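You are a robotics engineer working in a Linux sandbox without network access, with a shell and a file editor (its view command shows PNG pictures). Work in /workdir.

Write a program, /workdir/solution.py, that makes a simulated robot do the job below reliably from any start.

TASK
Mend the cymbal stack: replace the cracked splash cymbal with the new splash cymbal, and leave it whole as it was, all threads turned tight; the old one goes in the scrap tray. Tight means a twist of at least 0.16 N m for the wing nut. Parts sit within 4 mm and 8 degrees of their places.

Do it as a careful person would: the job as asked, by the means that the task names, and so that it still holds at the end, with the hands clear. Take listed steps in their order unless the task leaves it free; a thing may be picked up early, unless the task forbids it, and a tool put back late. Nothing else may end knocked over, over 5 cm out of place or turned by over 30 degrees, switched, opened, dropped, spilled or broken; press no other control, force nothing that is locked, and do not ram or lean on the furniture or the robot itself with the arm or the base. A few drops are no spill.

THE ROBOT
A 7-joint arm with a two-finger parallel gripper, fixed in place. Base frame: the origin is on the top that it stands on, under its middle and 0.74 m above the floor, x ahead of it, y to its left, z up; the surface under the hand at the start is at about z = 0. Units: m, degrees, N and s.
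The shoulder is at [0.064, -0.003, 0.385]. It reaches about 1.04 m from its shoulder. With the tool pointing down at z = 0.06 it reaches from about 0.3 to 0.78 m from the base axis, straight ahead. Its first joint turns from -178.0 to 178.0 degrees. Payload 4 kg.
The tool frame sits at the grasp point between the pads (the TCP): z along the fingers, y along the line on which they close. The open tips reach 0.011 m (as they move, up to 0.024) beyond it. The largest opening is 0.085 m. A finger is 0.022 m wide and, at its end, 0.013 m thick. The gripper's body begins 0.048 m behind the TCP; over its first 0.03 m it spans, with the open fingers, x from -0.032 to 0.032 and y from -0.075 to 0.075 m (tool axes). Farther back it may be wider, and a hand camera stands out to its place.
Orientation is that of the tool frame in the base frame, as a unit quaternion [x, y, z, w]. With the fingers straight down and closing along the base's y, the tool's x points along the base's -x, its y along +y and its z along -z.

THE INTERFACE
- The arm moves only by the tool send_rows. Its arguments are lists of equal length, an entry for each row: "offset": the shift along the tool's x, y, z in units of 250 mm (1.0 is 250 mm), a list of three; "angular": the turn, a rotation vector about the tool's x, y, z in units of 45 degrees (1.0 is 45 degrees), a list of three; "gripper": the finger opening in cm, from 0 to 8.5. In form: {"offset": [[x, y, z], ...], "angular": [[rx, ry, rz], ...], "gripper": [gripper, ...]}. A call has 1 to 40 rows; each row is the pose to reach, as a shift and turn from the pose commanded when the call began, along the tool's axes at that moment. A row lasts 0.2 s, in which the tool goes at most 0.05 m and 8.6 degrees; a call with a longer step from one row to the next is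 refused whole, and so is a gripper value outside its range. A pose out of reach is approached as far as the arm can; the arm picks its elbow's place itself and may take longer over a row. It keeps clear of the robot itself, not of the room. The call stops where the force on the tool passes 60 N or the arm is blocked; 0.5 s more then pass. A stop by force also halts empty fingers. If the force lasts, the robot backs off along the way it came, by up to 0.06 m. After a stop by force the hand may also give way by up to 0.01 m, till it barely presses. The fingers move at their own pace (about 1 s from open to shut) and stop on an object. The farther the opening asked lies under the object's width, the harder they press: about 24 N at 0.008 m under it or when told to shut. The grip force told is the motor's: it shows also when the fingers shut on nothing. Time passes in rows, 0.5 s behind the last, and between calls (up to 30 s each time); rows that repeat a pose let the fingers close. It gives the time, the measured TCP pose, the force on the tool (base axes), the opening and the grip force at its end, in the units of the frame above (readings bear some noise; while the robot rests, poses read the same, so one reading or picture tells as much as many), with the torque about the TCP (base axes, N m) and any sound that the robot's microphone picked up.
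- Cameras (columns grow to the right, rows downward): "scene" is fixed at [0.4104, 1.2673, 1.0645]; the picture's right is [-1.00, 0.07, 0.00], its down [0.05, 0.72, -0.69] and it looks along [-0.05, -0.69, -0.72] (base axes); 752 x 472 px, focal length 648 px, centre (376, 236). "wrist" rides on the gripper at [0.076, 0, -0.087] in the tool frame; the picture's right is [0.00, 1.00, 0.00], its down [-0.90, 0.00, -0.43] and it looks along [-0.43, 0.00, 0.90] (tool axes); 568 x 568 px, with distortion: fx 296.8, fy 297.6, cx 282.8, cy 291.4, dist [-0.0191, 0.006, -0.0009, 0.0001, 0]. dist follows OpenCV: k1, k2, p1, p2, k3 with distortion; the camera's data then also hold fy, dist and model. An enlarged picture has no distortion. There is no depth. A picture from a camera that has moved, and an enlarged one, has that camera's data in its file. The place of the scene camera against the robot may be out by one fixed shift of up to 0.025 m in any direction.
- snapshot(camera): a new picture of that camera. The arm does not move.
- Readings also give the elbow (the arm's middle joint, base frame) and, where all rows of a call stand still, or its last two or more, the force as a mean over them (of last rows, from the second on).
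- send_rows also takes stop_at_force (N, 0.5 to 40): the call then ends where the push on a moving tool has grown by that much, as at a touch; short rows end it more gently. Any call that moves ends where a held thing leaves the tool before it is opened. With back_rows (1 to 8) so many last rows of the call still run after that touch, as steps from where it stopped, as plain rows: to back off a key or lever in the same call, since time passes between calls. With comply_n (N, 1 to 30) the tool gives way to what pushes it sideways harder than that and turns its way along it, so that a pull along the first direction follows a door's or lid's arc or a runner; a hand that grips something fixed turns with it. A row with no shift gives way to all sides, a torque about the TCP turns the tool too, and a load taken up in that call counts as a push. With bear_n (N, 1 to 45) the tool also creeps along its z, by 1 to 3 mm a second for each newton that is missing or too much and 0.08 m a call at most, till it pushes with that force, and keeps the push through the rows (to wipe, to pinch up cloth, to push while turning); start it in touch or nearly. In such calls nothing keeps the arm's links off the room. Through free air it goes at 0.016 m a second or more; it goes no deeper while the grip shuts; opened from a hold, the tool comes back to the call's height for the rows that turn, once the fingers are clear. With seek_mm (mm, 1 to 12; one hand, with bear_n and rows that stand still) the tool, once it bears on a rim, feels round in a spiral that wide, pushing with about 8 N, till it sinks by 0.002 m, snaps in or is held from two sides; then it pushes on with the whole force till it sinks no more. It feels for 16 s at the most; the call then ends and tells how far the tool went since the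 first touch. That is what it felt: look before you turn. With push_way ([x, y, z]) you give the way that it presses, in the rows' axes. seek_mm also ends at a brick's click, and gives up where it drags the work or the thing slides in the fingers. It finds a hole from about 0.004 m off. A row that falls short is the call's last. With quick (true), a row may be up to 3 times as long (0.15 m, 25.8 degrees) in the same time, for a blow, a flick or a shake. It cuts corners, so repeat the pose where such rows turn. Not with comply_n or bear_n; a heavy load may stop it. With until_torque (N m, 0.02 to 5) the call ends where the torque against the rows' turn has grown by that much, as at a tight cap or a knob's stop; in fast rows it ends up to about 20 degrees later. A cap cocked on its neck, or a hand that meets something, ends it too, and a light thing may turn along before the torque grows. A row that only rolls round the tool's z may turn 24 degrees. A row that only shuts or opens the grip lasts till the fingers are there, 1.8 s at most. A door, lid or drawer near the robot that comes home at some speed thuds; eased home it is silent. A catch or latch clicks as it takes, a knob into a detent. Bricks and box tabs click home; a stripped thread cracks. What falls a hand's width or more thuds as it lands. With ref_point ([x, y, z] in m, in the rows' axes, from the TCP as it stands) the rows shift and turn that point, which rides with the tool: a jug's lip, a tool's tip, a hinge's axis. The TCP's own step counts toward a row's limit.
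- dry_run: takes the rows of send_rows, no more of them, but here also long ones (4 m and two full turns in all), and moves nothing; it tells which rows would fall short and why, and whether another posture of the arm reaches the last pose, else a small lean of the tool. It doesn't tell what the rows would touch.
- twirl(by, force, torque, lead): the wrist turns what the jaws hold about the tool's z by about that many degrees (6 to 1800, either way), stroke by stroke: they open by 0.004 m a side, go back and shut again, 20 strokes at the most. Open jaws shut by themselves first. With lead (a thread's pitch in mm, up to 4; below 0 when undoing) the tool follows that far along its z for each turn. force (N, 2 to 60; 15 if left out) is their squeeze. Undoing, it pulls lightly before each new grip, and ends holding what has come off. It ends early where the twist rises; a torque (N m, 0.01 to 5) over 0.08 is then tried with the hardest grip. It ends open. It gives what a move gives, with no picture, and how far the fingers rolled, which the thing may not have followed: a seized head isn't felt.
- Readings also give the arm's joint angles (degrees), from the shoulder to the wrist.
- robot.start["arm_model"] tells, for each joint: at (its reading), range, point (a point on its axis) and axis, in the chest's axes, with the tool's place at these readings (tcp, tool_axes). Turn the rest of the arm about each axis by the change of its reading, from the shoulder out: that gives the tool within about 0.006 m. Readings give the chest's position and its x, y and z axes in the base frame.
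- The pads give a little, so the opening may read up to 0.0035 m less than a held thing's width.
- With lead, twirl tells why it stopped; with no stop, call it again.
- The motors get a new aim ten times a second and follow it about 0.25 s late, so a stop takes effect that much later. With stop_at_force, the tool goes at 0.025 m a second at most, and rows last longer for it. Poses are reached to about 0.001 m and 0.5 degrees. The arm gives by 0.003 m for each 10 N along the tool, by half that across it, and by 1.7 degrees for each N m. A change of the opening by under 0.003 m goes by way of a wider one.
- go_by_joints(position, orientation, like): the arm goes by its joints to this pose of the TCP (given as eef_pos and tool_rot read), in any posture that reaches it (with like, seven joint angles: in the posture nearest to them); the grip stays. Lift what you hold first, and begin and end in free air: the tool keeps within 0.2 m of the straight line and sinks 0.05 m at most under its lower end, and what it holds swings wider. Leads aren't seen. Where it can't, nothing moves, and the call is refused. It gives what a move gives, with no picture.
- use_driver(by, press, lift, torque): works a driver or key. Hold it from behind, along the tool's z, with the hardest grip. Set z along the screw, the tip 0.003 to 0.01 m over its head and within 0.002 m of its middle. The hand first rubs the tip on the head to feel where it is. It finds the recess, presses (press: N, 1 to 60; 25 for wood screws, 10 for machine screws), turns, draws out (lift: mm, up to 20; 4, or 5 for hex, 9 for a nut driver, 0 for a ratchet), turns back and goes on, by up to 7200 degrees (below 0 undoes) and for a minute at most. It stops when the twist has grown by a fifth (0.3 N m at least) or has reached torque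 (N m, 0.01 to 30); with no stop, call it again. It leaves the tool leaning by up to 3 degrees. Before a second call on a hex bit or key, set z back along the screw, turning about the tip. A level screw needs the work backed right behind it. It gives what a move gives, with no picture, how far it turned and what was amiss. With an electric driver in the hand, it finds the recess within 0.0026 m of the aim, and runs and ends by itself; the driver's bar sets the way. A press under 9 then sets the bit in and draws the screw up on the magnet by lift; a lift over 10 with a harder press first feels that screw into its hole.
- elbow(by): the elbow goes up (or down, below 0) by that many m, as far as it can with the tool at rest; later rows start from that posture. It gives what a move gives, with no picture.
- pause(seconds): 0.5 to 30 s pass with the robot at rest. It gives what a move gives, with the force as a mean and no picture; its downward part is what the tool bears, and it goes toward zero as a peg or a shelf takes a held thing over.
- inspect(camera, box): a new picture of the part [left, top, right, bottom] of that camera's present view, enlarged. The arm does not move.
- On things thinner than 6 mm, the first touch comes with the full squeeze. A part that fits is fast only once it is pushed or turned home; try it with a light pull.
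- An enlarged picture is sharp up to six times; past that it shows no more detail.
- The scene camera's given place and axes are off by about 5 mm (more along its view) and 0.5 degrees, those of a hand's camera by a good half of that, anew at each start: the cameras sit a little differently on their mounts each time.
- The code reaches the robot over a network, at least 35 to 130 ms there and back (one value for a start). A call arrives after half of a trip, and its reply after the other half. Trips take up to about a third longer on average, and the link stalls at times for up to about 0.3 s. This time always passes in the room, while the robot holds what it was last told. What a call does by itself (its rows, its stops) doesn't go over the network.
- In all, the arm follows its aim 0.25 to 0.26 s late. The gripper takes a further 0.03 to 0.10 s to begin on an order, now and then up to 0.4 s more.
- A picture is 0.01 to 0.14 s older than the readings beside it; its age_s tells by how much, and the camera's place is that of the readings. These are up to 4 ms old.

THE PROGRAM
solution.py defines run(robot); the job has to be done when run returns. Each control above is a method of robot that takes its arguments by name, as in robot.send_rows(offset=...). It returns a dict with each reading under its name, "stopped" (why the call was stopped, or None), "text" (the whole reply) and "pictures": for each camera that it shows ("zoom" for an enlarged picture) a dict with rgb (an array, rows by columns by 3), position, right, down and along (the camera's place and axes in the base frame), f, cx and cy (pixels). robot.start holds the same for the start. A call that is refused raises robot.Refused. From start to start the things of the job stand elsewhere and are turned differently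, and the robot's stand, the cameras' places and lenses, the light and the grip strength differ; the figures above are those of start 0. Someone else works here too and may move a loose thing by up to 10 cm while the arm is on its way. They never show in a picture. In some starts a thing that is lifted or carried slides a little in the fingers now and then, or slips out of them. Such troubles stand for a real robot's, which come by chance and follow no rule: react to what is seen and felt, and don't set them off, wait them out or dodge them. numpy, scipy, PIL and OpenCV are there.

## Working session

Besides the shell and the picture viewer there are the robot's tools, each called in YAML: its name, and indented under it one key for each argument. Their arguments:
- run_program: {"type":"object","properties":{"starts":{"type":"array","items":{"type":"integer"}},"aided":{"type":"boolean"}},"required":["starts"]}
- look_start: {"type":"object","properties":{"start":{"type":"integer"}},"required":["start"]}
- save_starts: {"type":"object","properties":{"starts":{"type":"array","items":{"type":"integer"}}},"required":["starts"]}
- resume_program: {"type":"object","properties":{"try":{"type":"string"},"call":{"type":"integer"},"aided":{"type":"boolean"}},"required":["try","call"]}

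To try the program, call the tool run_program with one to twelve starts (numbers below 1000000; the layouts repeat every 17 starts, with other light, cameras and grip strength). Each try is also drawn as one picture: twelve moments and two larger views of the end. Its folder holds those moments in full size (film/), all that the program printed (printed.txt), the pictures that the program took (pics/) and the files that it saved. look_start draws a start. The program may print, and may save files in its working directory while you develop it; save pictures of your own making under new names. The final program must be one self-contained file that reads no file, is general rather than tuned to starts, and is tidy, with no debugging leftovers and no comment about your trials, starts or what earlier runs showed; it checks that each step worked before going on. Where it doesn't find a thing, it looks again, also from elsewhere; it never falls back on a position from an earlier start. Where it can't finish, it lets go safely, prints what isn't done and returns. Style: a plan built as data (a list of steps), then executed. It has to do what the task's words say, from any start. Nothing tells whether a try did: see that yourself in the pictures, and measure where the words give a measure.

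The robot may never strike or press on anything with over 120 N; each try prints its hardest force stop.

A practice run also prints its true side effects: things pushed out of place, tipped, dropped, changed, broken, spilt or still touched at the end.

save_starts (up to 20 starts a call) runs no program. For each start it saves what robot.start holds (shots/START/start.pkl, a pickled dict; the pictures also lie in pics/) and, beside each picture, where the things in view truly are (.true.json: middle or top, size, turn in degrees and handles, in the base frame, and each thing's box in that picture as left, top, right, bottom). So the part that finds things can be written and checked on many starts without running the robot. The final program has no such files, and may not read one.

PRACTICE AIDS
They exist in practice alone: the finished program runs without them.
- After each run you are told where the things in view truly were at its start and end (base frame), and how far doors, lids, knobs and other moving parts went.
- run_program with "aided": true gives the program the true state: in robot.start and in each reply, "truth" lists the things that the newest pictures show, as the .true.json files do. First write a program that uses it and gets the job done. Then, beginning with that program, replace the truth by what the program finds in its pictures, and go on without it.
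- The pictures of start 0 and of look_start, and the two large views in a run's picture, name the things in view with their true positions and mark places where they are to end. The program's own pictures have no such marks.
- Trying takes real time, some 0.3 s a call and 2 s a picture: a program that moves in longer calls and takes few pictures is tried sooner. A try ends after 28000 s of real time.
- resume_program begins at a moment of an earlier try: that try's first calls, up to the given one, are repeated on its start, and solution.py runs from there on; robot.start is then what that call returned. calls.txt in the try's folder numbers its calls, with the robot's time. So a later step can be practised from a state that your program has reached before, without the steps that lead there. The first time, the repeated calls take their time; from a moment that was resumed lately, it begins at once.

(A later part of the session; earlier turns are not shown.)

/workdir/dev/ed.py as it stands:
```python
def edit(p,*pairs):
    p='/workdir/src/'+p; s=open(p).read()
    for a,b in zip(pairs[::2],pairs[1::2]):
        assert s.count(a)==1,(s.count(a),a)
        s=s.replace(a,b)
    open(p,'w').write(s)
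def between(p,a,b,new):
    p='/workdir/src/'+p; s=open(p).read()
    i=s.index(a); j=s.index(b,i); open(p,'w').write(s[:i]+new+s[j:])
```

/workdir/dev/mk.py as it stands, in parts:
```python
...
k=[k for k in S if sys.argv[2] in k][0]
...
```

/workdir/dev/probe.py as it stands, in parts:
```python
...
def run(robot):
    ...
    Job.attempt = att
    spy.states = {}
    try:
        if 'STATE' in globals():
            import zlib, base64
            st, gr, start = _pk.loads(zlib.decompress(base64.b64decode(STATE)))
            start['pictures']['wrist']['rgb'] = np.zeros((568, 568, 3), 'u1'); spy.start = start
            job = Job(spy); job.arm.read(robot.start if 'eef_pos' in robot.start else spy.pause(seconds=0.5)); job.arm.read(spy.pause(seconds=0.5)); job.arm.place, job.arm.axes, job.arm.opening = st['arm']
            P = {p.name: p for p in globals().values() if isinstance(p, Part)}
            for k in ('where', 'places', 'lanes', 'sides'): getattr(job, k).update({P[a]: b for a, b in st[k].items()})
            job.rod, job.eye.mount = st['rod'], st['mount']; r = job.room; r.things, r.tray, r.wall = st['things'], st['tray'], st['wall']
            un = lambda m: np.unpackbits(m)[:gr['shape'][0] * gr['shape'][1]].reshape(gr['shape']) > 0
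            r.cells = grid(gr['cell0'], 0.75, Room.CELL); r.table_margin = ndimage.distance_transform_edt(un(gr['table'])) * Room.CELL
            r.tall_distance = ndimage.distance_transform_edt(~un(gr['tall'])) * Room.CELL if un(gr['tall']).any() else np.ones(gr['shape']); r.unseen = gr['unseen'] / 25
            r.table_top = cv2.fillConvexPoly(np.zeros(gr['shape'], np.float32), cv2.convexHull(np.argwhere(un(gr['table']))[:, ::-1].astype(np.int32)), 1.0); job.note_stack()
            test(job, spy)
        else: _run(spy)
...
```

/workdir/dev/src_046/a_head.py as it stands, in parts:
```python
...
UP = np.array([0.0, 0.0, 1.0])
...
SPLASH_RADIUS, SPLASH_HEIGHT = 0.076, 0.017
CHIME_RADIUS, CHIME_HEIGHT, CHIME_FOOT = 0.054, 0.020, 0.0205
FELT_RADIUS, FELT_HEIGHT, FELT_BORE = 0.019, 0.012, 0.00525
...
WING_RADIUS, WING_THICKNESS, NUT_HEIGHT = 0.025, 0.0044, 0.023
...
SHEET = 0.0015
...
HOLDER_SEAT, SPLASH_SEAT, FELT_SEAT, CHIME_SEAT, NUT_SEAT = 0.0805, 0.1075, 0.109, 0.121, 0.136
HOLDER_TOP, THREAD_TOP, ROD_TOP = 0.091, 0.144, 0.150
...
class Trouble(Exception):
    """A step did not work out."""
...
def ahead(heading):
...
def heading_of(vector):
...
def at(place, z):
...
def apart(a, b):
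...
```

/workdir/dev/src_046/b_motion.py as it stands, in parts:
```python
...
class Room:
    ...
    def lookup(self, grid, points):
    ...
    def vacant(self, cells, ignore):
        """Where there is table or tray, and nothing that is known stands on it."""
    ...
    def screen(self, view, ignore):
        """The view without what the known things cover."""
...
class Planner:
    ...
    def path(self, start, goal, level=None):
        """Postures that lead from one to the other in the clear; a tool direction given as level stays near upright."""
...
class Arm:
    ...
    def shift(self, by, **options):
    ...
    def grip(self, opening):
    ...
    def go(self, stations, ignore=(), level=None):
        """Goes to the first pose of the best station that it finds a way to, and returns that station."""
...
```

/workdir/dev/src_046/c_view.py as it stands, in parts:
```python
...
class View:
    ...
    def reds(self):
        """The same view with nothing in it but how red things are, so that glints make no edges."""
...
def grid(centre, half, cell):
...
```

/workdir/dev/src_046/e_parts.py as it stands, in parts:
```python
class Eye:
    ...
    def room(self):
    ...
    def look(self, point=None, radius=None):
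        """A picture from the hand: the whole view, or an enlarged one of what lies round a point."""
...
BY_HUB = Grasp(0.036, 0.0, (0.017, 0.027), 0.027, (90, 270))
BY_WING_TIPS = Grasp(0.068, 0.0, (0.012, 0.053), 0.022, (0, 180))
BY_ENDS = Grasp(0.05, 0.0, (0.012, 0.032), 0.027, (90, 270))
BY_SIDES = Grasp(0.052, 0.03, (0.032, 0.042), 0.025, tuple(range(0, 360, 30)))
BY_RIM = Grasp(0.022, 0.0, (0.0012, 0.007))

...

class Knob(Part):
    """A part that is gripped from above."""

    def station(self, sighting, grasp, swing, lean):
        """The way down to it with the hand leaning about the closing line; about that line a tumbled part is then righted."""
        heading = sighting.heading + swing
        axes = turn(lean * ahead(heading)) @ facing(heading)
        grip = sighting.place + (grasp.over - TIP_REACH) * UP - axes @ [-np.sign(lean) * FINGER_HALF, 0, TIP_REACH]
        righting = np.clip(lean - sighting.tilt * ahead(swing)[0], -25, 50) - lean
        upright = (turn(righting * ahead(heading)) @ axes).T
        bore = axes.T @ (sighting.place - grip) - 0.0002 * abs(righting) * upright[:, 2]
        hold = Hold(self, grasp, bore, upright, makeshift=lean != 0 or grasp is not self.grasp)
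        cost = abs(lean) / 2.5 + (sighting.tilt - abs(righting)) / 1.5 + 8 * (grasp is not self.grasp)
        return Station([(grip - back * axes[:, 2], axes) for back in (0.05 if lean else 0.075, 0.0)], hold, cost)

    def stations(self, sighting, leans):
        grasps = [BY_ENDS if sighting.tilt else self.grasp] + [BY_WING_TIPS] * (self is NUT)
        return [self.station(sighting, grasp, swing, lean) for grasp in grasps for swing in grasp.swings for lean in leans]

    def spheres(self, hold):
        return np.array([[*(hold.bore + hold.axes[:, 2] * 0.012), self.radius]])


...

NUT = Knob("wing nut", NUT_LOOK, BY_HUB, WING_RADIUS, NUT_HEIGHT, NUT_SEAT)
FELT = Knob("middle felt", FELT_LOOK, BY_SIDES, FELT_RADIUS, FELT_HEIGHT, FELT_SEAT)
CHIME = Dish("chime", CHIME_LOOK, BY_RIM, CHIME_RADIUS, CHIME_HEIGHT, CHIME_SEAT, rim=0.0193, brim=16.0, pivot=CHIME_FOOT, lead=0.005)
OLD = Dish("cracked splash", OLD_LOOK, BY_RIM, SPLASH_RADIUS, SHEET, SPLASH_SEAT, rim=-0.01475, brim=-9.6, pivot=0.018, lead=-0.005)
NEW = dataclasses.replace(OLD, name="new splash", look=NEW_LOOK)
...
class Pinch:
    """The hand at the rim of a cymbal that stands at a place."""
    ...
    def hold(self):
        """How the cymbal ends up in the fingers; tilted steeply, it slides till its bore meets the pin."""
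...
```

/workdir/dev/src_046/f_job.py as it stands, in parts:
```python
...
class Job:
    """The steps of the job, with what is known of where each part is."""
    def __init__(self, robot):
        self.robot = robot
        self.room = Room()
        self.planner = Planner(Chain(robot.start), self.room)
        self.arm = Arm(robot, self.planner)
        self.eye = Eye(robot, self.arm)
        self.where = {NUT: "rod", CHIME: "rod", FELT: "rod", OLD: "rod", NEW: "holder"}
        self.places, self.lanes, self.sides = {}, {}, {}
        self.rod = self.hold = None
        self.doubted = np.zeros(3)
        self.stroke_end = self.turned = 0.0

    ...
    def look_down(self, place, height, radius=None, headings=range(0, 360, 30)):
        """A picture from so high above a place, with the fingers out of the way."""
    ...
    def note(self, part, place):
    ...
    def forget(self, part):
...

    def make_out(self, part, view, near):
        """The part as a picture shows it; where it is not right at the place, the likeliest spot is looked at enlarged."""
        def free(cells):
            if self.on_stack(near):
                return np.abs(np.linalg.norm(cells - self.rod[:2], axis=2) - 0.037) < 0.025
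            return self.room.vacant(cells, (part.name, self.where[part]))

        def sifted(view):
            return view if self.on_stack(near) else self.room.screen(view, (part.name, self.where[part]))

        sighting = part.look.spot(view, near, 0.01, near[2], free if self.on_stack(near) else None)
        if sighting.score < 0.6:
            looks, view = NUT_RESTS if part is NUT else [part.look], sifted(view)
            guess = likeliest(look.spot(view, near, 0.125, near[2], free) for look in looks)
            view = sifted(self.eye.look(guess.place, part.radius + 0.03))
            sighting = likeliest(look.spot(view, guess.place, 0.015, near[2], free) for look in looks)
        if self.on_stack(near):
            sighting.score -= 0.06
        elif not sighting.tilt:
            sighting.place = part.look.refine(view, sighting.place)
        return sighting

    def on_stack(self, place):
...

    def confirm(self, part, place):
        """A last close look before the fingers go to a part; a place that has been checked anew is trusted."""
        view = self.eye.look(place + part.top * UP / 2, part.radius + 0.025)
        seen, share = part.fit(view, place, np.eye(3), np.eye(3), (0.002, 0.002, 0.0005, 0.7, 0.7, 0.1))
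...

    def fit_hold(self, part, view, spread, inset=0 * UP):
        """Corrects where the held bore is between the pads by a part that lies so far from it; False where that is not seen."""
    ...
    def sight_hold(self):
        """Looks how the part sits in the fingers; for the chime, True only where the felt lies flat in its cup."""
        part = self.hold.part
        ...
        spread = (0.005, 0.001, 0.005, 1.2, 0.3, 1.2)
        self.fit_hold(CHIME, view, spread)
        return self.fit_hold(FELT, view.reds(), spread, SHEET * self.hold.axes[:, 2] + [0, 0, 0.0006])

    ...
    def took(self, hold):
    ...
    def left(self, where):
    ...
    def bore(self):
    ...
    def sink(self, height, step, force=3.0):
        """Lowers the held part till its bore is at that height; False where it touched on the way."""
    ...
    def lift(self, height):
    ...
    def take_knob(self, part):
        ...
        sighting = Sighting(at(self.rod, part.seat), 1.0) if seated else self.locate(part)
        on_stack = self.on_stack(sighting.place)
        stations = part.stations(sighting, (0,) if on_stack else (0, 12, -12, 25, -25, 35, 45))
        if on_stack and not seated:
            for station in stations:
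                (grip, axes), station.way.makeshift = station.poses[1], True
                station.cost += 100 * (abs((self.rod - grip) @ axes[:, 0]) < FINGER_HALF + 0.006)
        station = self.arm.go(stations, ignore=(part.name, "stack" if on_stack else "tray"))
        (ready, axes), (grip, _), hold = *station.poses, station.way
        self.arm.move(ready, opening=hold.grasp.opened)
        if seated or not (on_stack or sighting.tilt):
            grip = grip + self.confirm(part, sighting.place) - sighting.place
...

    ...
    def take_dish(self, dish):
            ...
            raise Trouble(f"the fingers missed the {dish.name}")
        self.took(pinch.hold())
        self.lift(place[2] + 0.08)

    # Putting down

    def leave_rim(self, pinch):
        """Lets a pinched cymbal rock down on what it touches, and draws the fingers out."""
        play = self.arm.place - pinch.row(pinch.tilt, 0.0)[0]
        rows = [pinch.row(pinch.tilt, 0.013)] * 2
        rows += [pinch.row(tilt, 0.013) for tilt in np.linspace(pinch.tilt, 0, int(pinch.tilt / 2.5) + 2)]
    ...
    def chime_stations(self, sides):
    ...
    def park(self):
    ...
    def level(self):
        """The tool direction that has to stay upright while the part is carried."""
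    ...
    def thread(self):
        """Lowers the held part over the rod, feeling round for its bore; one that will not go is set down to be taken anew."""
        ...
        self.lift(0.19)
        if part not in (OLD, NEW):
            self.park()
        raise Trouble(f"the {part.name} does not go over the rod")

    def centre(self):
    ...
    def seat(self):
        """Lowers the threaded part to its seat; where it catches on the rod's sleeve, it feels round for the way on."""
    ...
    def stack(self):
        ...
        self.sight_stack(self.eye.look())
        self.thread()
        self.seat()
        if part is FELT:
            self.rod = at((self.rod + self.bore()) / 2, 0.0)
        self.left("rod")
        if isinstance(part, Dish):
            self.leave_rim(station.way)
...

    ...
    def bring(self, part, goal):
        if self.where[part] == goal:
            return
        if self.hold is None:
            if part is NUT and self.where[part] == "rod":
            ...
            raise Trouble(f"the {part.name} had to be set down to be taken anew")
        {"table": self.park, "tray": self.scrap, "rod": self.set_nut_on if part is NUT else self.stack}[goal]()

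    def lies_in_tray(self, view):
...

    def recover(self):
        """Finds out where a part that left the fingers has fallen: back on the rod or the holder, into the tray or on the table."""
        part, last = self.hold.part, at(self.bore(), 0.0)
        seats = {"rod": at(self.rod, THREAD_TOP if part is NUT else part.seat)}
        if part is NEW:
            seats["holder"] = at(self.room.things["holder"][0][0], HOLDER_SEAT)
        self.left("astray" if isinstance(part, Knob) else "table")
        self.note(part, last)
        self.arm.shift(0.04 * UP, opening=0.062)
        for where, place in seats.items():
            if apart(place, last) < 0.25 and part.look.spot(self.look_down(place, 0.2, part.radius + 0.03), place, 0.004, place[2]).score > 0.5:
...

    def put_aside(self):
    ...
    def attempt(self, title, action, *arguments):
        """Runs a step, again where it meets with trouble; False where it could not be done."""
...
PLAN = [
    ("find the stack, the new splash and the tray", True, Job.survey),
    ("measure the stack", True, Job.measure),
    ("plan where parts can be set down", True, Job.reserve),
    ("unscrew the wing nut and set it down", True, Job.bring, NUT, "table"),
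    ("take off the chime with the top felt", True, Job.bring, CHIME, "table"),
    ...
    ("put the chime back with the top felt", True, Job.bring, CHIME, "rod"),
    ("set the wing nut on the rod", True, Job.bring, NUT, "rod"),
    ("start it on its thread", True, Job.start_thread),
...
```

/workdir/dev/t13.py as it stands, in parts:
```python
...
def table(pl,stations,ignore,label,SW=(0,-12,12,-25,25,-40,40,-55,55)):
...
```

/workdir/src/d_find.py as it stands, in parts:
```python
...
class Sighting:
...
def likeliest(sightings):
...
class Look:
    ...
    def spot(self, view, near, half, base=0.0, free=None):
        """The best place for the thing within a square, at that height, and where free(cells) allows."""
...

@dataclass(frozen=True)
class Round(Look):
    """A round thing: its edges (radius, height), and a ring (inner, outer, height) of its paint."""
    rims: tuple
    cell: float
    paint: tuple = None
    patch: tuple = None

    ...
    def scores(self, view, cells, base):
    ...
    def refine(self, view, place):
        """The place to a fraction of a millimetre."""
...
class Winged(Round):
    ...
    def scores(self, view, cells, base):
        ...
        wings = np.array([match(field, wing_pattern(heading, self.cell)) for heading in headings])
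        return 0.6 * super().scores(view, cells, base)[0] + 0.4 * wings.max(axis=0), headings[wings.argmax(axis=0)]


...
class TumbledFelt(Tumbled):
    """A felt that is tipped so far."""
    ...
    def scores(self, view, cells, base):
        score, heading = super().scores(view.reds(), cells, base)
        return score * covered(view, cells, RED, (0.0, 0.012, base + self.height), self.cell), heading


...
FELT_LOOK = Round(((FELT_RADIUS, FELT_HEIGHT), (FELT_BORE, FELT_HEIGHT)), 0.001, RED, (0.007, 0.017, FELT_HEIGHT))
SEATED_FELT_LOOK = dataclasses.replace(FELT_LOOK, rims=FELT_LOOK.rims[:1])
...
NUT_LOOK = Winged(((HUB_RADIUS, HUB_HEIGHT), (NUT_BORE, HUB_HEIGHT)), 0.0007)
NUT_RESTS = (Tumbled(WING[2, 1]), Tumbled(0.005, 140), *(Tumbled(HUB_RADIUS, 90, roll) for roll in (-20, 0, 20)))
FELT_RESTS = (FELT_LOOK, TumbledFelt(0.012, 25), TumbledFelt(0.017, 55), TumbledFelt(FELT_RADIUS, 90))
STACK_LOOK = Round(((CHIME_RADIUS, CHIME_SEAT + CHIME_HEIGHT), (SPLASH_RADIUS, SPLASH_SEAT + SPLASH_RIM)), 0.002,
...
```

```bash
cd /workdir && python3 - <<'E'
import sys; sys.path.insert(0,'dev')
from ed import *
edit('d_find.py','super().scores(view.reds(), cells, base)','super().scores(view, cells, base)',
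'FELT_RESTS = (FELT_LOOK, TumbledFelt(0.012, 25), TumbledFelt(0.017, 55), TumbledFelt(FELT_RADIUS, 90))',
'FELT_RESTS = (FELT_LOOK, *(TumbledFelt(0.016, tilt) for tilt in (45, 60, 72, 82, 90)))')
edit('e_parts.py',
'''BY_RIM = Grasp''','''BY_WIDTH = dataclasses.replace(BY_SIDES, swings=(0, 180))
BY_RIM = Grasp''',
'''class Knob(Part):
    """A part that is gripped from above."""
''','''@dataclass(frozen=True)
class Knob(Part):
    """A part that is gripped from above: how it may look after a fall, and the grasps for it upright and tumbled."""
    rests: tuple
    upright: tuple
    tumbled: tuple
''',
'''        grasps = [BY_ENDS if sighting.tilt else self.grasp] + [BY_WING_TIPS] * (self is NUT)
''','''        grasps = self.tumbled if sighting.tilt else self.upright
''',
'''NUT = Knob("wing nut", NUT_LOOK, BY_HUB, WING_RADIUS, NUT_HEIGHT, NUT_SEAT)
FELT = Knob("middle felt", FELT_LOOK, BY_SIDES, FELT_RADIUS, FELT_HEIGHT, FELT_SEAT)
''','''NUT = Knob("wing nut", NUT_LOOK, BY_HUB, WING_RADIUS, NUT_HEIGHT, NUT_SEAT, NUT_RESTS, (BY_HUB, BY_WING_TIPS), (BY_ENDS, BY_WING_TIPS))
FELT = Knob("middle felt", FELT_LOOK, BY_SIDES, FELT_RADIUS, FELT_HEIGHT, FELT_SEAT, FELT_RESTS, (BY_SIDES,), (BY_WIDTH,))
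TOP_FELT = dataclasses.replace(FELT, name="top felt", seat=CHIME_SEAT + SHEET)
''')
between('f_job.py','    def make_out(self','    def confirm(self','''    def make_out(self, part, view, near, perched):
        """The part as a picture shows it; where it is not right at the place, the likeliest spot is looked at enlarged."""
        ignore = (part.name, self.where[part])

        def free(cells):
            if perched:
                return np.abs(np.linalg.norm(cells - near[:2], axis=2) - 0.034) < 0.029
            return self.room.vacant(cells, ignore)

        def screened(view):
            return view if perched else self.room.screen(view, ignore)

        sighting = Sighting(near, 0.0) if perched else part.look.spot(view, near, 0.01, near[2], self.others(part))
        if sighting.score < 0.6:
            looks, view = part.rests if isinstance(part, Knob) else [part.look], screened(view)
            guess = likeliest(look.spot(view, near, 0.07 if perched else 0.125, near[2], free) for look in looks)
            view = screened(self.eye.look(guess.place, part.radius + 0.03))
            sighting = likeliest(look.spot(view, guess.place, 0.015, near[2], free) for look in looks)
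        if perched and part is NUT:
            sighting.score -= 0.04
        elif not (perched or sighting.tilt):
            sighting.place = part.look.refine(view, sighting.place)
        return sighting

    def others(self, part):
        """Tells for cells whether they are clear of the middles of the other loose parts."""
        places = [self.rod] + [place for other, place in self.places.items() if other is not part and self.where[other] == "table"]
        return lambda cells: np.min([np.linalg.norm(cells - place[:2], axis=2) for place in places], axis=0) > 0.025

    def perches(self):
        """The tops of the cymbals, on which a small part may come to lie."""
        stack = [at(self.rod, NUT_SEAT if self.where[CHIME] == "rod" else SPLASH_SEAT - 0.008)]
        return [at(self.places[CHIME], FELT_HEIGHT)] + stack if self.where[CHIME] == "table" else stack

    def locate(self, part):
        """Looks for a loose part where it was left, from the other side, on the cymbals, and then from high up all over the table."""
        last = at(self.places[part], HOLDER_SEAT if self.where[part] == "holder" else 0.0)
        cells = grid(last, 0.34, 0.17).reshape(-1, 2)
        cells = sorted(cells[self.room.lookup(self.room.table_top, cells) > 0.5], key=lambda cell: apart(cell, last))
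        perches = [(place, 0.26, True) for place in self.perches() if self.where[part] == "astray"]
        lookouts = perches[:part is TOP_FELT] + [(last, 0.34, False)] * 2 + perches + [(at(cell, last[2]), 0.5 - last[2], False) for cell in cells]
        doubtful, sure = (0.39, 0.44) if part is NUT else (0.42, 0.5)
        sighting, before = Sighting(last, 0.0), None
        for near, height, perched in lookouts:
            about = round(heading_of(self.arm.tool[:, 1])) + 180
            headings, before = range(about - 90, about + (91 if near is before else 270), 30), near
            try:
                view = self.look_down(near, height, (0.07 if perched else 0.125) + part.radius, headings)
            except Trouble:
                continue
            sighting = likeliest([sighting, self.make_out(part, view, near, perched)])
            if sighting.score > sure:
                break
        if sighting.score < doubtful:
            raise Trouble(f"the {part.name} is not to be seen")
        self.note(part, sighting.place)
        return sighting

''')
edit('f_job.py',
'''self.where = {NUT: "rod", CHIME: "rod", FELT: "rod", OLD: "rod", NEW: "holder"}''','''self.where = {NUT: "rod", TOP_FELT: "cup", CHIME: "rod", FELT: "rod", OLD: "rod", NEW: "holder"}''',
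'''for the chime, True only where the felt lies flat in its cup."""''','''for the chime with its felt, True only where that lies flat in the cup."""''',
'''        self.fit_hold(CHIME, view, spread)
        return self.fit_hold(''','''        self.fit_hold(CHIME, view, spread)
        return self.where[TOP_FELT] != "cup" or self.fit_hold(''',
'''        on_stack = self.on_stack(sighting.place)
        stations = part.stations(sighting, (0,) if on_stack else (0, 12, -12, 25, -25, 35, 45))
        if on_stack and not seated:
''','''        raised = sighting.place[2] > 0
        stations = part.stations(sighting, (0,) if raised else (0, 12, -12, 25, -25, 35, 45))
        if raised and not seated:
''',
'''ignore=(part.name, "stack" if on_stack else "tray"))''','''ignore=(part.name, "stack", CHIME.name) if raised else (part.name, "tray"))''',
'''        if seated or not (on_stack or sighting.tilt):''','''        if seated or not (raised or sighting.tilt):''',
'''        if part not in (OLD, NEW):
            self.park()
        raise''','''        if part not in (OLD, NEW):
            self.park()
            self.doubt_felt(part)
        raise''',
'''        self.thread()
        self.seat()
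''','''        self.thread()
        if part is TOP_FELT:
            self.sink(NUT_SEAT, 0.002)
        else:
            self.seat()
''',
'''        self.left("rod")
        if isinstance(part, Dish):''','''        self.left("cup" if part is TOP_FELT else "rod")
        if isinstance(part, Dish):''',
'''        if self.where[part] == goal:
            return
        if self.hold is None:''','''        if part is not TOP_FELT:
            self.gather_felt()
        if self.where[part] == goal:
            return
        if self.hold is None:''',
'''        {"table": self.park, "tray": self.scrap, "rod": self.set_nut_on if part is NUT else self.stack}[goal]()
''','''        {"table": self.park, "tray": self.scrap}.get(goal, self.set_nut_on if part is NUT else self.stack)()

    def bed_felt(self):
        """Sees that the top felt lies in the cup of the chime, and puts it there if it came off by itself."""
        self.gather_felt()
        self.bring(TOP_FELT, "cup")
        if not self.felt_lies_flat():
            self.doubt_felt(CHIME)
            raise Trouble("the top felt does not lie flat in the chime")

    def felt_lies_flat(self):
        place = at(self.rod, CHIME_SEAT) if self.where[CHIME] == "rod" else self.locate(CHIME).place
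        return SEATED_FELT_LOOK.spot(self.look_down(place, 0.24, 0.05), place, 0.003, place[2] + SHEET).score > 0.55
''',
'''    def recover(self):''','''    def doubt_felt(self, part):
        """After trouble with the chime, its felt may no longer lie in the cup."""
        if part is CHIME and self.where[TOP_FELT] == "cup":
            self.where[TOP_FELT], self.places[TOP_FELT] = "astray", self.places.get(CHIME, self.rod)

    def gather_felt(self):
        """Sets the top felt down on the table where it has left its place in the cup."""
        if self.where[TOP_FELT] == "astray" and self.felt_lies_flat():
            self.forget(TOP_FELT)
            self.where[TOP_FELT] = "cup"
        elif self.where[TOP_FELT] in ("astray", "hand"):
            self.bring(TOP_FELT, "table")

    def recover(self):''',
'''        seats = {"rod": at(self.rod, THREAD_TOP if part is NUT else part.seat)}
''','''        seats = {} if part is TOP_FELT else {"rod": at(self.rod, THREAD_TOP if part is NUT else part.seat)}
''',
'''        self.note(part, last)
        self.arm.shift(0.04''','''        self.note(part, last)
        self.doubt_felt(part)
        self.arm.shift(0.04''',
'''    ("set the wing nut on the rod", True''','''    ("see that the top felt lies in the chime", True, Job.bed_felt),
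    ("set the wing nut on the rod", True''')
E
grep -n "on_stack" src/*.py; sed -i 's/P = {p.name: p for p in globals().values() if isinstance(p, Part)}/P = {p.name: p for p in globals().values() if isinstance(p, Part)}/' dev/probe.py; dev/build.sh; cat dev/x2.py; grep -n "^11[0-9]" runs/046_start77/calls.txt | head; python3 -c "
import pickle; S=pickle.load(open('runs/046_start77/states.pkl','rb')); print({k:v.get('n') for k,v in S.items()})"
```

```text
1962 solution.py
def tru(spy, key):
    return [t for t in (spy.last.get('truth') or []) if key in t['name']]
def show(job, spy, tag):
    out = []
    for t in spy.last.get('truth') or []:
        if any(k in t['name'] for k in KEYS):
            c = np.array(t['centre']); out.append(f"{t['name'].split()[-1][:3]} r{apart(c, job.rod)*1e3:.0f} z{c[2]*1e3:.0f} t{t.get('tilt')}")
    print(tag, '; '.join(out))
def test(job, spy):
    spy.rnd = np.random.default_rng(SEED)
    _rec = Job.recover
    def rec(self):
        p = self.arm.tcp.copy(); b = self.bore(); _rec(self)
        self.look_down(at(b, 0), 0.45); show(job, spy, f'drop at r{apart(b, job.rod)*1e3:.0f} z{b[2]*1e3:.0f}:')
    Job.recover = rec
    goals = ['rod', 'table'] if job.where[PART] == 'table' else ['table', 'rod']
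    for i in range(N):
        left = [int(spy.rnd.integers(0, 2))]
        def inj(who, name, kw):
            if not any(w in who for w in WHO) or name not in ('go_by_joints', 'send_rows'): return False
            left[0] -= 1; return left[0] < 0
        spy.inject = inj
        if not job.attempt(goals[i % 2], Job.bring, PART, goals[i % 2]): break
    spy.inject = None
    job.attempt('end', Job.withdraw)
110:110 240.9 s send_rows
111:111 243.3 s send_rows
112:112 245.7 s send_rows
113:113 248.5 s send_rows
114:114 249.5 s send_rows
115:115 253.5 s go_by_joints
116:116 253.6 s inspect
117:117 255.1 s send_rows
118:118 259.7 s go_by_joints
119:119 260.8 s go_by_joints
{'measure the stack': 6, 'grids': None, 'start': None, 'plan where parts can be set down': 15, 'unscrew the wing nut and set it down': 15, 'take off the chime with the top felt': 102, 'take off the middle felt': 136, 'put the cracked splash in the scrap tray': 155, 'see that it lies in the tray': 174, 'put the new splash on the rod': 175, 'put the middle felt back': 200, 'put the chime back with the top felt': 223, 'set down what is held': 1649, 'put it on the rod, where there is no other room': 1649, 'lift the hand clear': 1649}
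```

```bash
cd /workdir && python3 - <<'E'
import sys; sys.path.insert(0,'dev')
from ed import *
edit('f_job.py',
'''ignore=(part.name, "stack", CHIME.name) if raised else (part.name, "tray"))''','''ignore=(part.name, under))''',
'''        raised = sighting.place[2] > 0
''','''        raised = sighting.place[2] > 0
        under = "stack" if sighting.place[2] > CHIME_HEIGHT else CHIME.name if raised else "tray"
''',
'''        self.bring(TOP_FELT, "cup")
        if not self.felt_lies_flat():
            self.doubt_felt(CHIME)
            raise Trouble("the top felt does not lie flat in the chime")
''','''        if self.where[TOP_FELT] != "cup":
            self.bring(TOP_FELT, "cup")
            if not self.felt_lies_flat():
                self.doubt_felt(CHIME)
                raise Trouble("the top felt does not lie flat in the chime")
''',
'place, 0.003, place[2] + SHEET).score > 0.55','place, 0.004, place[2] + SHEET).score > 0.52',
'''        lookouts = perches[:part is TOP_FELT] + [(last, 0.34, False)] * 2 + perches + [(at(cell, last[2]), 0.5 - last[2], False) for cell in cells]
''','''        nearby = [(last, 0.34, False)] * 2
        lookouts = (perches + nearby if part is TOP_FELT else nearby + perches) + [(at(cell, last[2]), 0.5 - last[2], False) for cell in cells]
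''')
E
cat > dev/x5.py <<'E'
def test(job, spy):
    arm = job.arm; arm.place, arm.axes, arm.opening = arm.tcp, arm.tool, 0
    pinch = Pinch(CHIME, at(job.rod, CHIME_SEAT), heading_of(arm.tool[:, 2]), 16, 1 if arm.tool[2, 1] > 0 else -1, CHIME.lead)
    job.took(pinch.hold()); job.recover()
    for i in STEPS:
        title, _, *step = PLAN[i]
        if not job.attempt(title, *step): break
    print({k.name: v for k, v in job.where.items()})
E
python3 dev/mk.py 046_start77 "take off the chime" x5.py "STEPS=[4,10,11,12,13,14,15]"
```

```text
take off the chime with the top felt call 102 136361
```

resume_program:
  try: "046_start77"
  call: 113
  aided: true

```text
start 77: the program ran to its end; ended at 1958 s after 745 calls; force stops 0; side effects: none; picture: runs/047_start77/film.png
truly, at the start (base frame, m): cymbal stand middle [0.361, 0.389, 0.075], turned -135.0 degrees; new splash cymbal middle [0.191, 0.284, 0.074], turned -157.0 degrees; cup chime middle [0.361, 0.389, 0.131], turned -135.0 degrees; cymbal felt middle [0.361, 0.389, 0.129], turned -135.0 degrees; wing nut middle [0.361, 0.389, 0.147], turned -135.0 degrees; cracked splash cymbal middle [0.361, 0.389, 0.101], turned -135.0 degrees; scrap tray top [0.636, 0.474, 0.004], turned -125.0 degrees; cymbal holder middle [0.191, 0.284, 0.046], turned -157.0 degrees
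truly, at the end (base frame, m): cymbal stand middle [0.361, 0.389, 0.075], turned -135.0 degrees; new splash cymbal middle [0.191, 0.284, 0.074], turned -157.0 degrees; cymbal felt middle [0.361, 0.389, 0.115], turned -140.0 degrees; cup chime middle [0.449, 0.353, 0.01], turned -158.0 degrees; cymbal felt middle [0.439, 0.371, 0.018], turned -143.0 degrees; wing nut middle [0.561, 0.314, 0.012], turned 154.0 degrees; cracked splash cymbal middle [0.361, 0.389, 0.101], turned -135.0 degrees; scrap tray top [0.636, 0.474, 0.004], turned -125.0 degrees; cymbal leaflet middle [0.359, 0.075, 0.133], turned -132.0 degrees
take off the chime with the top felt: no clear way for the arm
take off the chime with the top felt: no clear way for the arm
take off the chime with the top felt: no clear way for the arm
take off the chime with the top felt: no clear way for the arm
take off the chime with the top felt: no clear way for the arm
take off the chime with the top felt: no clear way for the arm
take off the chime with the top felt: no clear way for the arm
take off the chime with the top felt: no clear way for the arm
take off the chime with the top felt: no clear way for the arm
take off the chime with the top felt: no clear way for the arm
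take off the chime with the top felt: no clear way for the arm
take off the chime with the top felt: no clear way for the arm
{'wing nut': 'table', 'top felt': 'astray', 'chime': 'table', 'middle felt': 'rod', 'cracked splash': 'rod', 'new splash': 'holder'}
```

```bash
cd /workdir && grep -v "^   spot" runs/047_start77/trace.txt | head -75 | sed -E 's/attempt>//; s/, /,/g; s/new\[[^ ]* //; s/cracked\[[^ ]* //; s/nut\[[^ ]* //' | cut -c1-250
```

```text
1 251  [311.1,418.7,222.2] h149 F[0.1,0.0,-1.2] T-0.02 g2.3/20 
2 252 recover>shift>move [310.4,419.0,262.9] h148 F[0.0,0.0,-0.1] T0.0 g62.4/0 
3 256 recover>look_down>go>go [403.0,414.8,235.6] h120 F[0.0,0.0,0.1] T0.01 g62.8/0 q[48,40,-4,81,3,59,157] dq4 
   go cost 0.2 of 12 cpu 0.1
4 256 recover>look_down>look [403.0,414.8,235.6] h120 F[0.0,0.0,0.1] T0.01 g62.8/0 PIC0 felt[361,389,101]/0 felt[361,389,115]/0 chime[449,353,10]/1 felt[439,371,18]/145 
5 258 recover>locate>look_down>go>go [389.2,406.5,255.4] h120 F[-0.1,0.3,0.0] T-0.01 g62.8/0 q[48,37,-4,83,3,60,157] dq4 
   go cost 0.0 of 12 cpu 0.1
6 258 recover>locate>look_down>look [389.2,406.5,255.4] h120 F[-0.1,0.3,0.0] T-0.01 g62.8/0 PIC1 felt[361,389,115]/0 chime[449,353,10]/1 felt[439,371,18]/145 
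7 258 recover>locate>make_out>look [389.2,406.5,255.4] h120 F[-0.1,0.3,0.0] T-0.01 g62.8/0 PIC2 felt[361,389,101]/0 felt[361,389,115]/0 chime[449,353,10]/1 felt[439,371,18]/145 
8 264 recover>locate>look_down>go>go [379.3,360.4,255.2] h30 F[0.7,1.5,0.2] T0.0 g62.8/0 q[48,32,-1,92,0,56,72] dq1 
   go cost 0.3 of 7 cpu 0.0
9 264 recover>locate>look_down>look [379.3,360.4,255.2] h30 F[0.7,1.5,0.2] T0.0 g62.8/0 PIC3 felt[361,389,115]/0 chime[449,353,10]/1 felt[439,371,18]/145 
10 264 recover>locate>make_out>look [379.3,360.4,255.2] h30 F[0.7,1.5,0.2] T0.0 g62.8/0 PIC4 felt[361,389,101]/0 felt[361,389,115]/0 chime[449,353,10]/1 felt[439,371,18]/145 
11 266 recover>locate>look_down>go>go [369.1,377.6,415.4] h30 F[0.8,0.0,0.4] T0.03 g62.8/0 q[49,25,-2,73,1,82,69] dq2 
   go cost 0.1 of 12 cpu 0.1
12 266 recover>locate>look_down>look [369.1,377.6,415.4] h30 F[0.8,0.0,0.4] T0.03 g62.8/0 PIC5 felt[361,389,115]/0 chime[449,353,10]/1 felt[439,371,18]/145 
13 266 recover>locate>make_out>look [369.1,377.6,415.4] h30 F[0.8,0.0,0.4] T0.03 g62.8/0 PIC6 felt[361,389,101]/0 felt[361,389,115]/0 chime[449,353,10]/1 felt[439,371,18]/145 
14 272 gather_felt>felt_lies_flat>locate>look_down>go>go [476.7,370.3,254.8] h120 F[-0.5,-0.8,0.9] T0.02 g62.8/0 q[31,43,-20,75,15,65,158] dq3 
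   go cost 0.4 of 12 cpu 0.1
15 272 gather_felt>felt_lies_flat>locate>look_down>look [476.7,370.3,254.8] h120 F[-0.5,-0.8,0.9] T0.02 g62.8/0 PIC7 felt[361,389,115]/0 chime[449,353,10]/1 felt[439,371,18]/145 
16 274 gather_felt>felt_lies_flat>look_down>go>go [493.8,353.5,154.6] h90 F[0.0,0.3,-0.1] T0.0 g62.8/0 q[38,49,-3,80,3,51,139] dq3 
   go cost 0.7 of 12 cpu 0.1
17 274 gather_felt>felt_lies_flat>look_down>look [493.8,353.5,154.6] h90 F[0.0,0.3,-0.1] T0.0 g62.8/0 PIC8 chime[449,353,10]/1 felt[439,371,18]/145 
18 276 gather_felt>take_knob>locate>look_down>go>go [492.1,353.9,187.0] h90 F[0.5,-0.7,0.3] T0.01 g62.8/0 q[38,46,-2,79,1,55,140] dq2 
   go cost 0.8 of 12 cpu 0.1
19 276 gather_felt>take_knob>locate>look_down>look [492.1,353.9,187.0] h90 F[0.5,-0.7,0.3] T0.01 g62.8/0 PIC9 chime[449,353,10]/1 felt[439,371,18]/145 
20 276 gather_felt>take_knob>locate>make_out>look [492.1,353.9,187.0] h90 F[0.5,-0.7,0.3] T0.01 g62.8/0 PIC10 chime[449,353,10]/1 felt[439,371,18]/145 
21 281 gather_felt>take_knob>locate>look_down>go>go [404.0,389.5,274.2] h90 F[-0.3,-0.9,0.7] T0.0 g62.8/0 q[46,35,-3,82,2,62,130] dq3 
   go cost 0.0 of 12 cpu 0.1
22 281 gather_felt>take_knob>locate>look_down>look [404.0,389.5,274.2] h90 F[-0.3,-0.9,0.7] T0.0 g62.8/0 PIC11 felt[361,389,101]/0 felt[361,389,115]/0 chime[449,353,10]/1 felt[439,371,18]/145 
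23 281 gather_felt>take_knob>locate>make_out>look [404.0,389.5,274.2] h90 F[-0.3,-0.9,0.7] T0.0 g62.8/0 PIC12 felt[361,389,101]/0 felt[361,389,115]/0 chime[449,353,10]/1 felt[439,371,18]/145 
24 285 gather_felt>take_knob>locate>look_down>go>go [395.2,389.6,255.0] h90 F[-1.2,0.5,-0.5] T-0.03 g62.8/0 q[47,36,-4,85,2,59,129] dq4 
   go cost 0.0 of 12 cpu 0.1
25 285 gather_felt>take_knob>locate>look_down>look [395.2,389.6,255.0] h90 F[-1.2,0.5,-0.5] T-0.03 g62.8/0 PIC13 felt[361,389,101]/0 felt[361,389,115]/0 chime[449,353,10]/1 felt[439,371,18]/145 
26 285 gather_felt>take_knob>locate>make_out>look [395.2,389.6,255.0] h90 F[-1.2,0.5,-0.5] T-0.03 g62.8/0 PIC14 chime[449,353,10]/1 felt[439,371,18]/145 
27 296 gather_felt>take_knob>locate>look_down>go>go [363.2,355.7,254.2] h0 F[0.8,0.3,-0.1] T0.04 g62.8/0 q[49,30,-1,96,0,54,40] dq1 
   go cost 0.3 of 7 cpu 0.1
28 296 gather_felt>take_knob>locate>look_down>look [363.2,355.7,254.2] h0 F[0.8,0.3,-0.1] T0.04 g62.8/0 PIC15 felt[361,389,101]/0 felt[361,389,115]/0 chime[449,353,10]/1 felt[439,371,18]/145 
29 296 gather_felt>take_knob>locate>make_out>look [363.2,355.7,254.2] h0 F[0.8,0.3,-0.1] T0.04 g62.8/0 PIC16 chime[449,353,10]/1 felt[439,371,18]/145 
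30 303 gather_felt>take_knob>locate>look_down>go>go [362.6,375.4,415.9] h0 F[0.4,-0.1,-0.6] T0.0 g62.8/0 q[50,24,-2,74,1,82,38] dq2 
   go cost 0.1 of 12 cpu 0.0
31 303 gather_felt>take_knob>locate>look_down>look [362.6,375.4,415.9] h0 F[0.4,-0.1,-0.6] T0.0 g62.8/0 PIC17 felt[361,389,115]/0 chime[449,353,10]/1 felt[439,371,18]/145 
32 303 gather_felt>take_knob>locate>make_out>look [362.6,375.4,415.9] h0 F[0.4,-0.1,-0.6] T0.0 g62.8/0 PIC18 felt[361,389,115]/0 chime[449,353,10]/1 felt[439,371,18]/145 
33 309 gather_felt>take_knob>locate>look_down>go>go [526.3,376.2,414.6] h-30 F[-0.2,-0.9,0.0] T-0.03 g62.8/0 q[40,43,3,42,-2,96,22] dq3 
   go cost 0.1 of 12 cpu 0.1
34 309 gather_felt>take_knob>locate>look_down>look [526.3,376.2,414.6] h-30 F[-0.2,-0.9,0.0] T-0.03 g62.8/0 PIC19 chime[449,353,10]/1 felt[439,371,18]/145 
35 309 gather_felt>take_knob>locate>make_out>look [526.3,376.2,414.6] h-30 F[-0.2,-0.9,0.0] T-0.03 g62.8/0 PIC20 chime[449,353,10]/1 felt[439,371,18]/145 
36 315 gather_felt>take_knob>locate>look_down>go>go [361.9,545.3,413.6] h0 F[-0.3,-0.3,-0.2] T0.0 g62.8/0 q[60,49,-3,30,2,101,28] dq3 
   go cost 0.1 of 12 cpu 0.1
37 315 gather_felt>take_knob>locate>look_down>look [361.9,545.3,413.6] h0 F[-0.3,-0.3,-0.2] T0.0 g62.8/0 PIC21 chime[449,353,10]/1 felt[439,371,18]/145 
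38 315 gather_felt>take_knob>locate>make_out>look [361.9,545.3,413.6] h0 F[-0.3,-0.3,-0.2] T0.0 g62.8/0 PIC22 chime[449,353,10]/1 felt[439,371,18]/145 
39 322 gather_felt>take_knob>locate>look_down>go>go [408.8,381.7,435.5] h16 F[0.1,-0.7,-0.6] T0.01 g62.8/0 q[46,29,-3,63,2,88,57] dq1 
40 324 gather_felt>take_knob>locate>look_down>go>go [369.5,206.9,414.9] h30 F[0.5,-0.3,0.3] T-0.02 g62.8/0 q[30,9,-4,95,1,76,86] dq5 
   go cost 0.2 of 12 cpu 0.1
41 324 gather_felt>take_knob>locate>look_down>look [369.5,206.9,414.9] h30 F[0.5,-0.3,0.3] T-0.02 g62.8/0 PIC23 chime[449,353,10]/1 felt[439,371,18]/145 
42 324 gather_felt>take_knob>locate>make_out>look [369.5,206.9,414.9] h30 F[0.5,-0.3,0.3] T-0.02 g62.8/0 PIC24 chime[449,353,10]/1 felt[439,371,18]/145 
43 330 gather_felt>take_knob>locate>look_down>go>go [204.6,390.0,414.6] h90 F[-0.9,0.3,0.0] T-0.07 g62.8/0 q[47,18,-31,86,9,78,102] dq2 
   go cost 0.2 of 12 cpu 0.1
44 330 gather_felt>take_knob>locate>look_down>look [204.6,390.0,414.6] h90 F[-0.9,0.3,0.0] T-0.07 g62.8/0 PIC25 chime[449,353,10]/1 felt[439,371,18]/145 
45 330 gather_felt>take_knob>locate>make_out>look [204.6,390.0,414.6] h90 F[-0.9,0.3,0.0] T-0.07 g62.8/0 PIC26 chime[449,353,10]/1 felt[439,371,18]/145 
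   TROUBLE ('no clear way for the arm',)
46 337 gather_felt>take_knob>locate>look_down>go>go [218.5,327.5,430.6] h100 F[-0.3,-0.1,-0.2] T0.03 g62.8/0 q[12,14,-60,94,8,77,117] dq1 
47 340 gather_felt>take_knob>locate>look_down>go>go [214.3,272.5,434.7] h110 F[-0.6,0.9,0.0] T-0.02 g62.8/0 q[-24,12,-93,101,9,76,130] dq2 
48 342 gather_felt>take_knob>locate>look_down>go>go [202.9,226.0,414.6] h120 F[0.1,-0.8,-0.1] T0.0 g62.8/0 q[-54,8,-117,108,8,76,145] dq7 
   go cost 0.5 of 12 cpu 0.1
49 342 gather_felt>take_knob>locate>look_down>look [202.9,226.0,414.6] h120 F[0.1,-0.8,-0.1] T0.0 g62.8/0 PIC27 chime[449,353,10]/1 felt[439,371,18]/145 
50 342 gather_felt>take_knob>locate>make_out>look [202.9,226.0,414.6] h120 F[0.1,-0.8,-0.1] T0.0 g62.8/0 PIC28 chime[449,353,10]/1 felt[439,371,18]/145 
51 350 gather_felt>take_knob>locate>look_down>go>go [362.7,236.5,443.1] h28 F[0.5,0.4,0.1] T0.01 g62.8/0 q[-15,18,-59,89,4,80,75] dq0 
52 355 gather_felt>take_knob>locate>look_down>go>go [520.4,211.5,415.0] h-60 F[-0.1,0.7,-0.6] T0.01 g62.8/0 q[25,28,0,69,0,84,6] dq0 
   go cost 0.7 of 12 cpu 0.0
53 355 gather_felt>take_knob>locate>look_down>look [520.4,211.5,415.0] h-60 F[-0.1,0.7,-0.6] T0.01 g62.8/0 PIC29 chime[449,353,10]/1 felt[439,371,18]/145 
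54 355 gather_felt>take_knob>locate>make_out>look [520.4,211.5,415.0] h-60 F[-0.1,0.7,-0.6] T0.01 g62.8/0 PIC30 chime[449,353,10]/1 felt[439,371,18]/145 
55 363 gather_felt>take_knob>locate>look_down>go>go [454.4,231.3,411.7] h-116 F[0.1,0.9,0.3] T-0.03 g62.8/0 q[28,16,-5,86,3,71,-60] dq2 
56 367 gather_felt>take_knob>locate>look_down>go>go [367.8,60.8,415.0] h150 F[0.2,-0.2,0.5] T-0.01 g62.8/0 q[16,1,6,104,0,75,-131] dq5 
   go cost 0.6 of 12 cpu 0.1
```

```bash
cd /workdir && cat > dev/chart.py <<'E'
import json,sys
m=json.load(open('/workdir/runs/'+sys.argv[1]+'/meta.json'))
last=None
for i,x in enumerate(m):
    for t in x['truth']:
        if 'leaflet' in t['name']:
            c=[round(v,3) for v in t.get('centre',t.get('top'))]
            if c!=last: print(i,x['n'],c,t.get('tilt'),t.get('size'),t.get('yaw'),x['who']); last=c
E
python3 dev/chart.py 047_start77; python3 dev/chart.py 046_start77; grep "spot" runs/047_start77/trace.txt | sed -n 8,24p; python3 dev/pics.py 047_start77 1,8,9,10 400 >/dev/null
```

```text
0 4 [0.359, 0.075, 0.133] 0 [0.42, 0.193, 0.265] -132.0 recover>look_down>look
3 9 [0.359, 0.076, 0.133] 0 [0.42, 0.193, 0.265] -132.0 attempt>measure>look
   spot r54 [294.6, 321.7, 0.0] 0.00 0.0
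   spot r54 [448.6, 352.7, 0.0] 0.52 0.0
   spot r54 [449.6, 352.7, 0.0] 0.53 0.0
   spot r54 [449.8, 352.8, 0.0] 0.66 0.0
   spot r19 [447.6, 351.4, 1.5] 0.46 0.0
   spot r19 [441.6, 368.4, 12.0] 0.33 0.0
   spot t45/0 [444.8, 354.8, 12.0] 0.30 24.0
   spot t60/0 [460.4, 342.8, 12.0] 0.31 258.0
   spot t72/0 [446.0, 366.8, 12.0] 0.40 72.0
   spot t82/0 [446.0, 366.8, 12.0] 0.42 252.0
   spot t90/0 [446.0, 366.8, 12.0] 0.46 72.0
   spot r19 [441.0, 368.8, 12.0] 0.33 0.0
   spot t45/0 [444.6, 353.4, 12.0] 0.31 18.0
   spot t60/0 [444.6, 366.6, 12.0] 0.29 246.0
   spot t72/0 [445.8, 366.6, 12.0] 0.39 72.0
   spot t82/0 [445.8, 366.6, 12.0] 0.45 252.0
   spot t90/0 [445.8, 366.6, 12.0] 0.44 72.0
```

View /workdir/v/m.png

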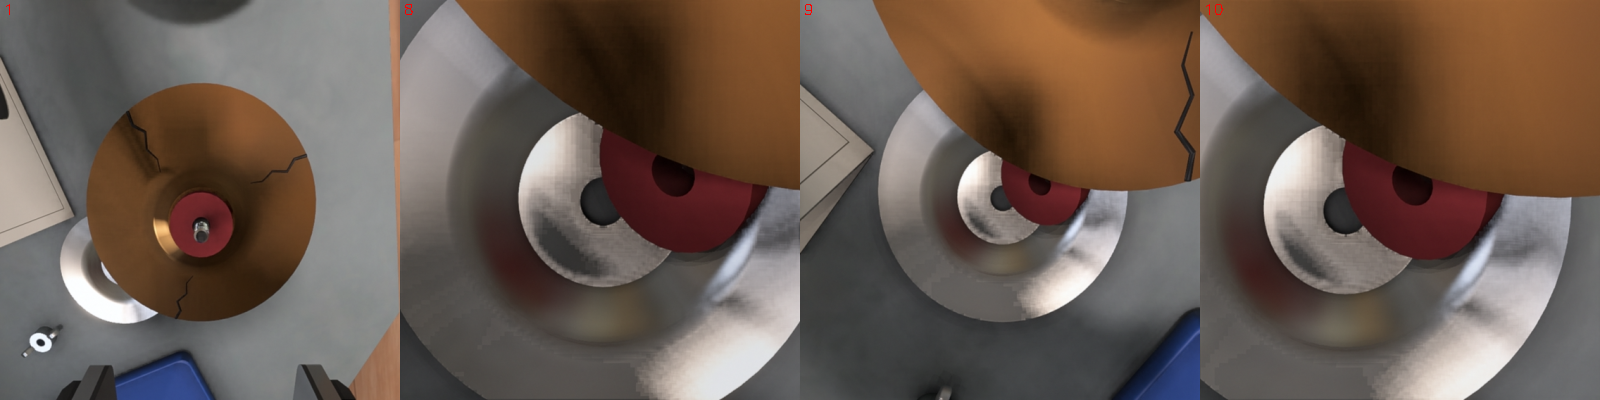

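```bash
cd /workdir && python3 - <<'E'
import sys; sys.path.insert(0,'dev')
from ed import *
edit('f_job.py',
'''        self.took(pinch.hold())
        self.lift(place[2] + 0.08)
''','''        self.took(pinch.hold())
        if where == "table" and self.overhang(dish, place) > 0:
            self.arm.shift(0.008 * UP + self.overhang(dish, place) * ahead(heading_of(place - self.rod)), step=0.01)
        self.lift(place[2] + 0.08)

    def overhang(self, part, place):
        """How far the splash on the stand reaches over a part on the table, with some room to spare."""
        return SPLASH_RADIUS + part.radius + 0.012 - apart(place, self.rod)
''',
'''        if self.where[TOP_FELT] == "astray" and self.felt_lies_flat():
            self.forget(TOP_FELT)
            self.where[TOP_FELT] = "cup"
        elif self.where[TOP_FELT] in ("astray", "hand"):
            self.bring(TOP_FELT, "table")
''','''        if self.where[TOP_FELT] == "astray":
            if self.where[CHIME] == "table" and self.overhang(CHIME, self.places[CHIME]) > 0:
                self.take_dish(CHIME)
            self.put_aside()
            if self.felt_lies_flat():
                self.forget(TOP_FELT)
                self.where[TOP_FELT] = "cup"
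        if self.where[TOP_FELT] in ("astray", "hand"):
            self.bring(TOP_FELT, "table")
''')
E
python3 dev/mk.py 046_start77 "take off the chime" x5.py "STEPS=[4,10,11,12,13,14,15]"
```

```text
take off the chime with the top felt call 102 136940
```

resume_program:
  try: "046_start77"
  call: 113
  aided: true

```text
start 77: the program ran to its end; ended at 305 s after 53 calls; force stops 0; side effects: none; picture: runs/048_start77/film.png
truly, at the start (base frame, m): cymbal stand middle [0.361, 0.389, 0.075], turned -135.0 degrees; new splash cymbal middle [0.191, 0.284, 0.074], turned -157.0 degrees; cup chime middle [0.361, 0.389, 0.131], turned -135.0 degrees; cymbal felt middle [0.361, 0.389, 0.129], turned -135.0 degrees; wing nut middle [0.361, 0.389, 0.147], turned -135.0 degrees; cracked splash cymbal middle [0.361, 0.389, 0.101], turned -135.0 degrees; scrap tray top [0.636, 0.474, 0.004], turned -125.0 degrees; cymbal holder middle [0.191, 0.284, 0.046], turned -157.0 degrees
truly, at the end (base frame, m): cymbal stand middle [0.361, 0.389, 0.075], turned -135.0 degrees; new splash cymbal middle [0.191, 0.284, 0.074], turned -157.0 degrees; cymbal felt middle [0.361, 0.389, 0.115], turned -131.0 degrees; cup chime middle [0.447, 0.354, 0.011], turned -131.0 degrees; cymbal felt middle [0.502, 0.39, 0.017], turned 136.0 degrees; wing nut middle [0.561, 0.314, 0.012], turned 154.0 degrees; cracked splash cymbal middle [0.36, 0.389, 0.101], turned -134.0 degrees; scrap tray top [0.636, 0.474, 0.004], turned -125.0 degrees; cymbal holder middle [0.191, 0.284, 0.046], turned -157.0 degrees; cymbal leaflet middle [0.359, 0.074, 0.133], turned -133.0 degrees; scrap tray middle [0.636, 0.474, 0.013], turned -125.0 degrees
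take off the chime with the top felt: no clear way for the arm
take off the chime with the top felt: no clear way for the arm
take off the chime with the top felt: no clear way for the arm
take off the chime with the top felt: no clear way for the arm
take off the chime with the top felt: no clear way for the arm
take off the chime with the top felt: no clear way for the arm
take off the chime with the top felt: no clear way for the arm
take off the chime with the top felt: no clear way for the arm
take off the chime with the top felt: no clear way for the arm
take off the chime with the top felt: no clear way for the arm
take off the chime with the top felt: no clear way for the arm
take off the chime with the top felt: no clear way for the arm
{'wing nut': 'table', 'top felt': 'astray', 'chime': 'table', 'middle felt': 'rod', 'cracked splash': 'rod', 'new splash': 'holder'}
```

```bash
cd /workdir && cat > dev/x6.py <<'E'
def show(job, spy, tag):
    out = []; T = spy.last.get('truth') or []; ch = [t for t in T if 'chime' in t['name']]
    for t in T:
        c = np.array(t.get('centre', [0, 0, 0]))
        if 'chime' in t['name']: out.append(f"chime r{apart(c, job.rod)*1e3:.0f} z{c[2]*1e3:.0f} t{t.get('tilt')}")
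        if 'felt' in t['name'] and not (0.095 < c[2] < 0.117 and apart(c, job.rod) < 0.004): out.append(f"felt c{apart(c, ch[0]['centre'])*1e3 if ch else -1:.0f} z{c[2]*1e3:.0f} t{t.get('tilt')}")
    print(tag, '; '.join(out))
def test(job, spy):
    arm = job.arm; rnd = np.random.default_rng(SEED)
    _loc = Job.locate
    def loc(self, part):
        s = _loc(self, part)
        if part is TOP_FELT: print(f'  seen t{s.tilt:.0f} s{s.score:.2f} z{s.place[2]*1e3:.0f}')
        return s
    Job.locate = loc
    def take(self):
        if self.hold is None: self.take_dish(CHIME)
    for i in range(N):
        if not job.attempt('take', take): return
        if ONROD: arm.shift((rnd.uniform(0.152, 0.165) - job.bore()[2]) * UP - 0.004 * ahead(heading_of(arm.tool[:, 2])))
        else:
            arm.go(job.chime_stations((job.hold.side,)), ignore=(), level=job.level()); arm.shift((rnd.uniform(*H) - job.bore()[2]) * UP)
        b = job.bore()
        try: arm.grip(0.03)
        except Slipped: pass
        job.attempt('rec', Job.recover); job.look_down(at(b, 0), 0.45); show(job, spy, f'drop z{b[2]*1e3:.0f}:')
        if not job.attempt('gather', Job.gather_felt): return
        print('  top felt:', job.where[TOP_FELT])
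        if not (job.attempt('chime', Job.bring, CHIME, 'rod') and job.attempt('bed', Job.bed_felt)): return
        job.look_down(at(job.rod, 0.13), 0.25); show(job, spy, '  end:')
E
python3 dev/mk.py 046_start77 "take off the chime" x6.py "N=7;SEED=1;ONROD=0;H=(0.06,0.13)"
```

```text
take off the chime with the top felt call 102 138239
```

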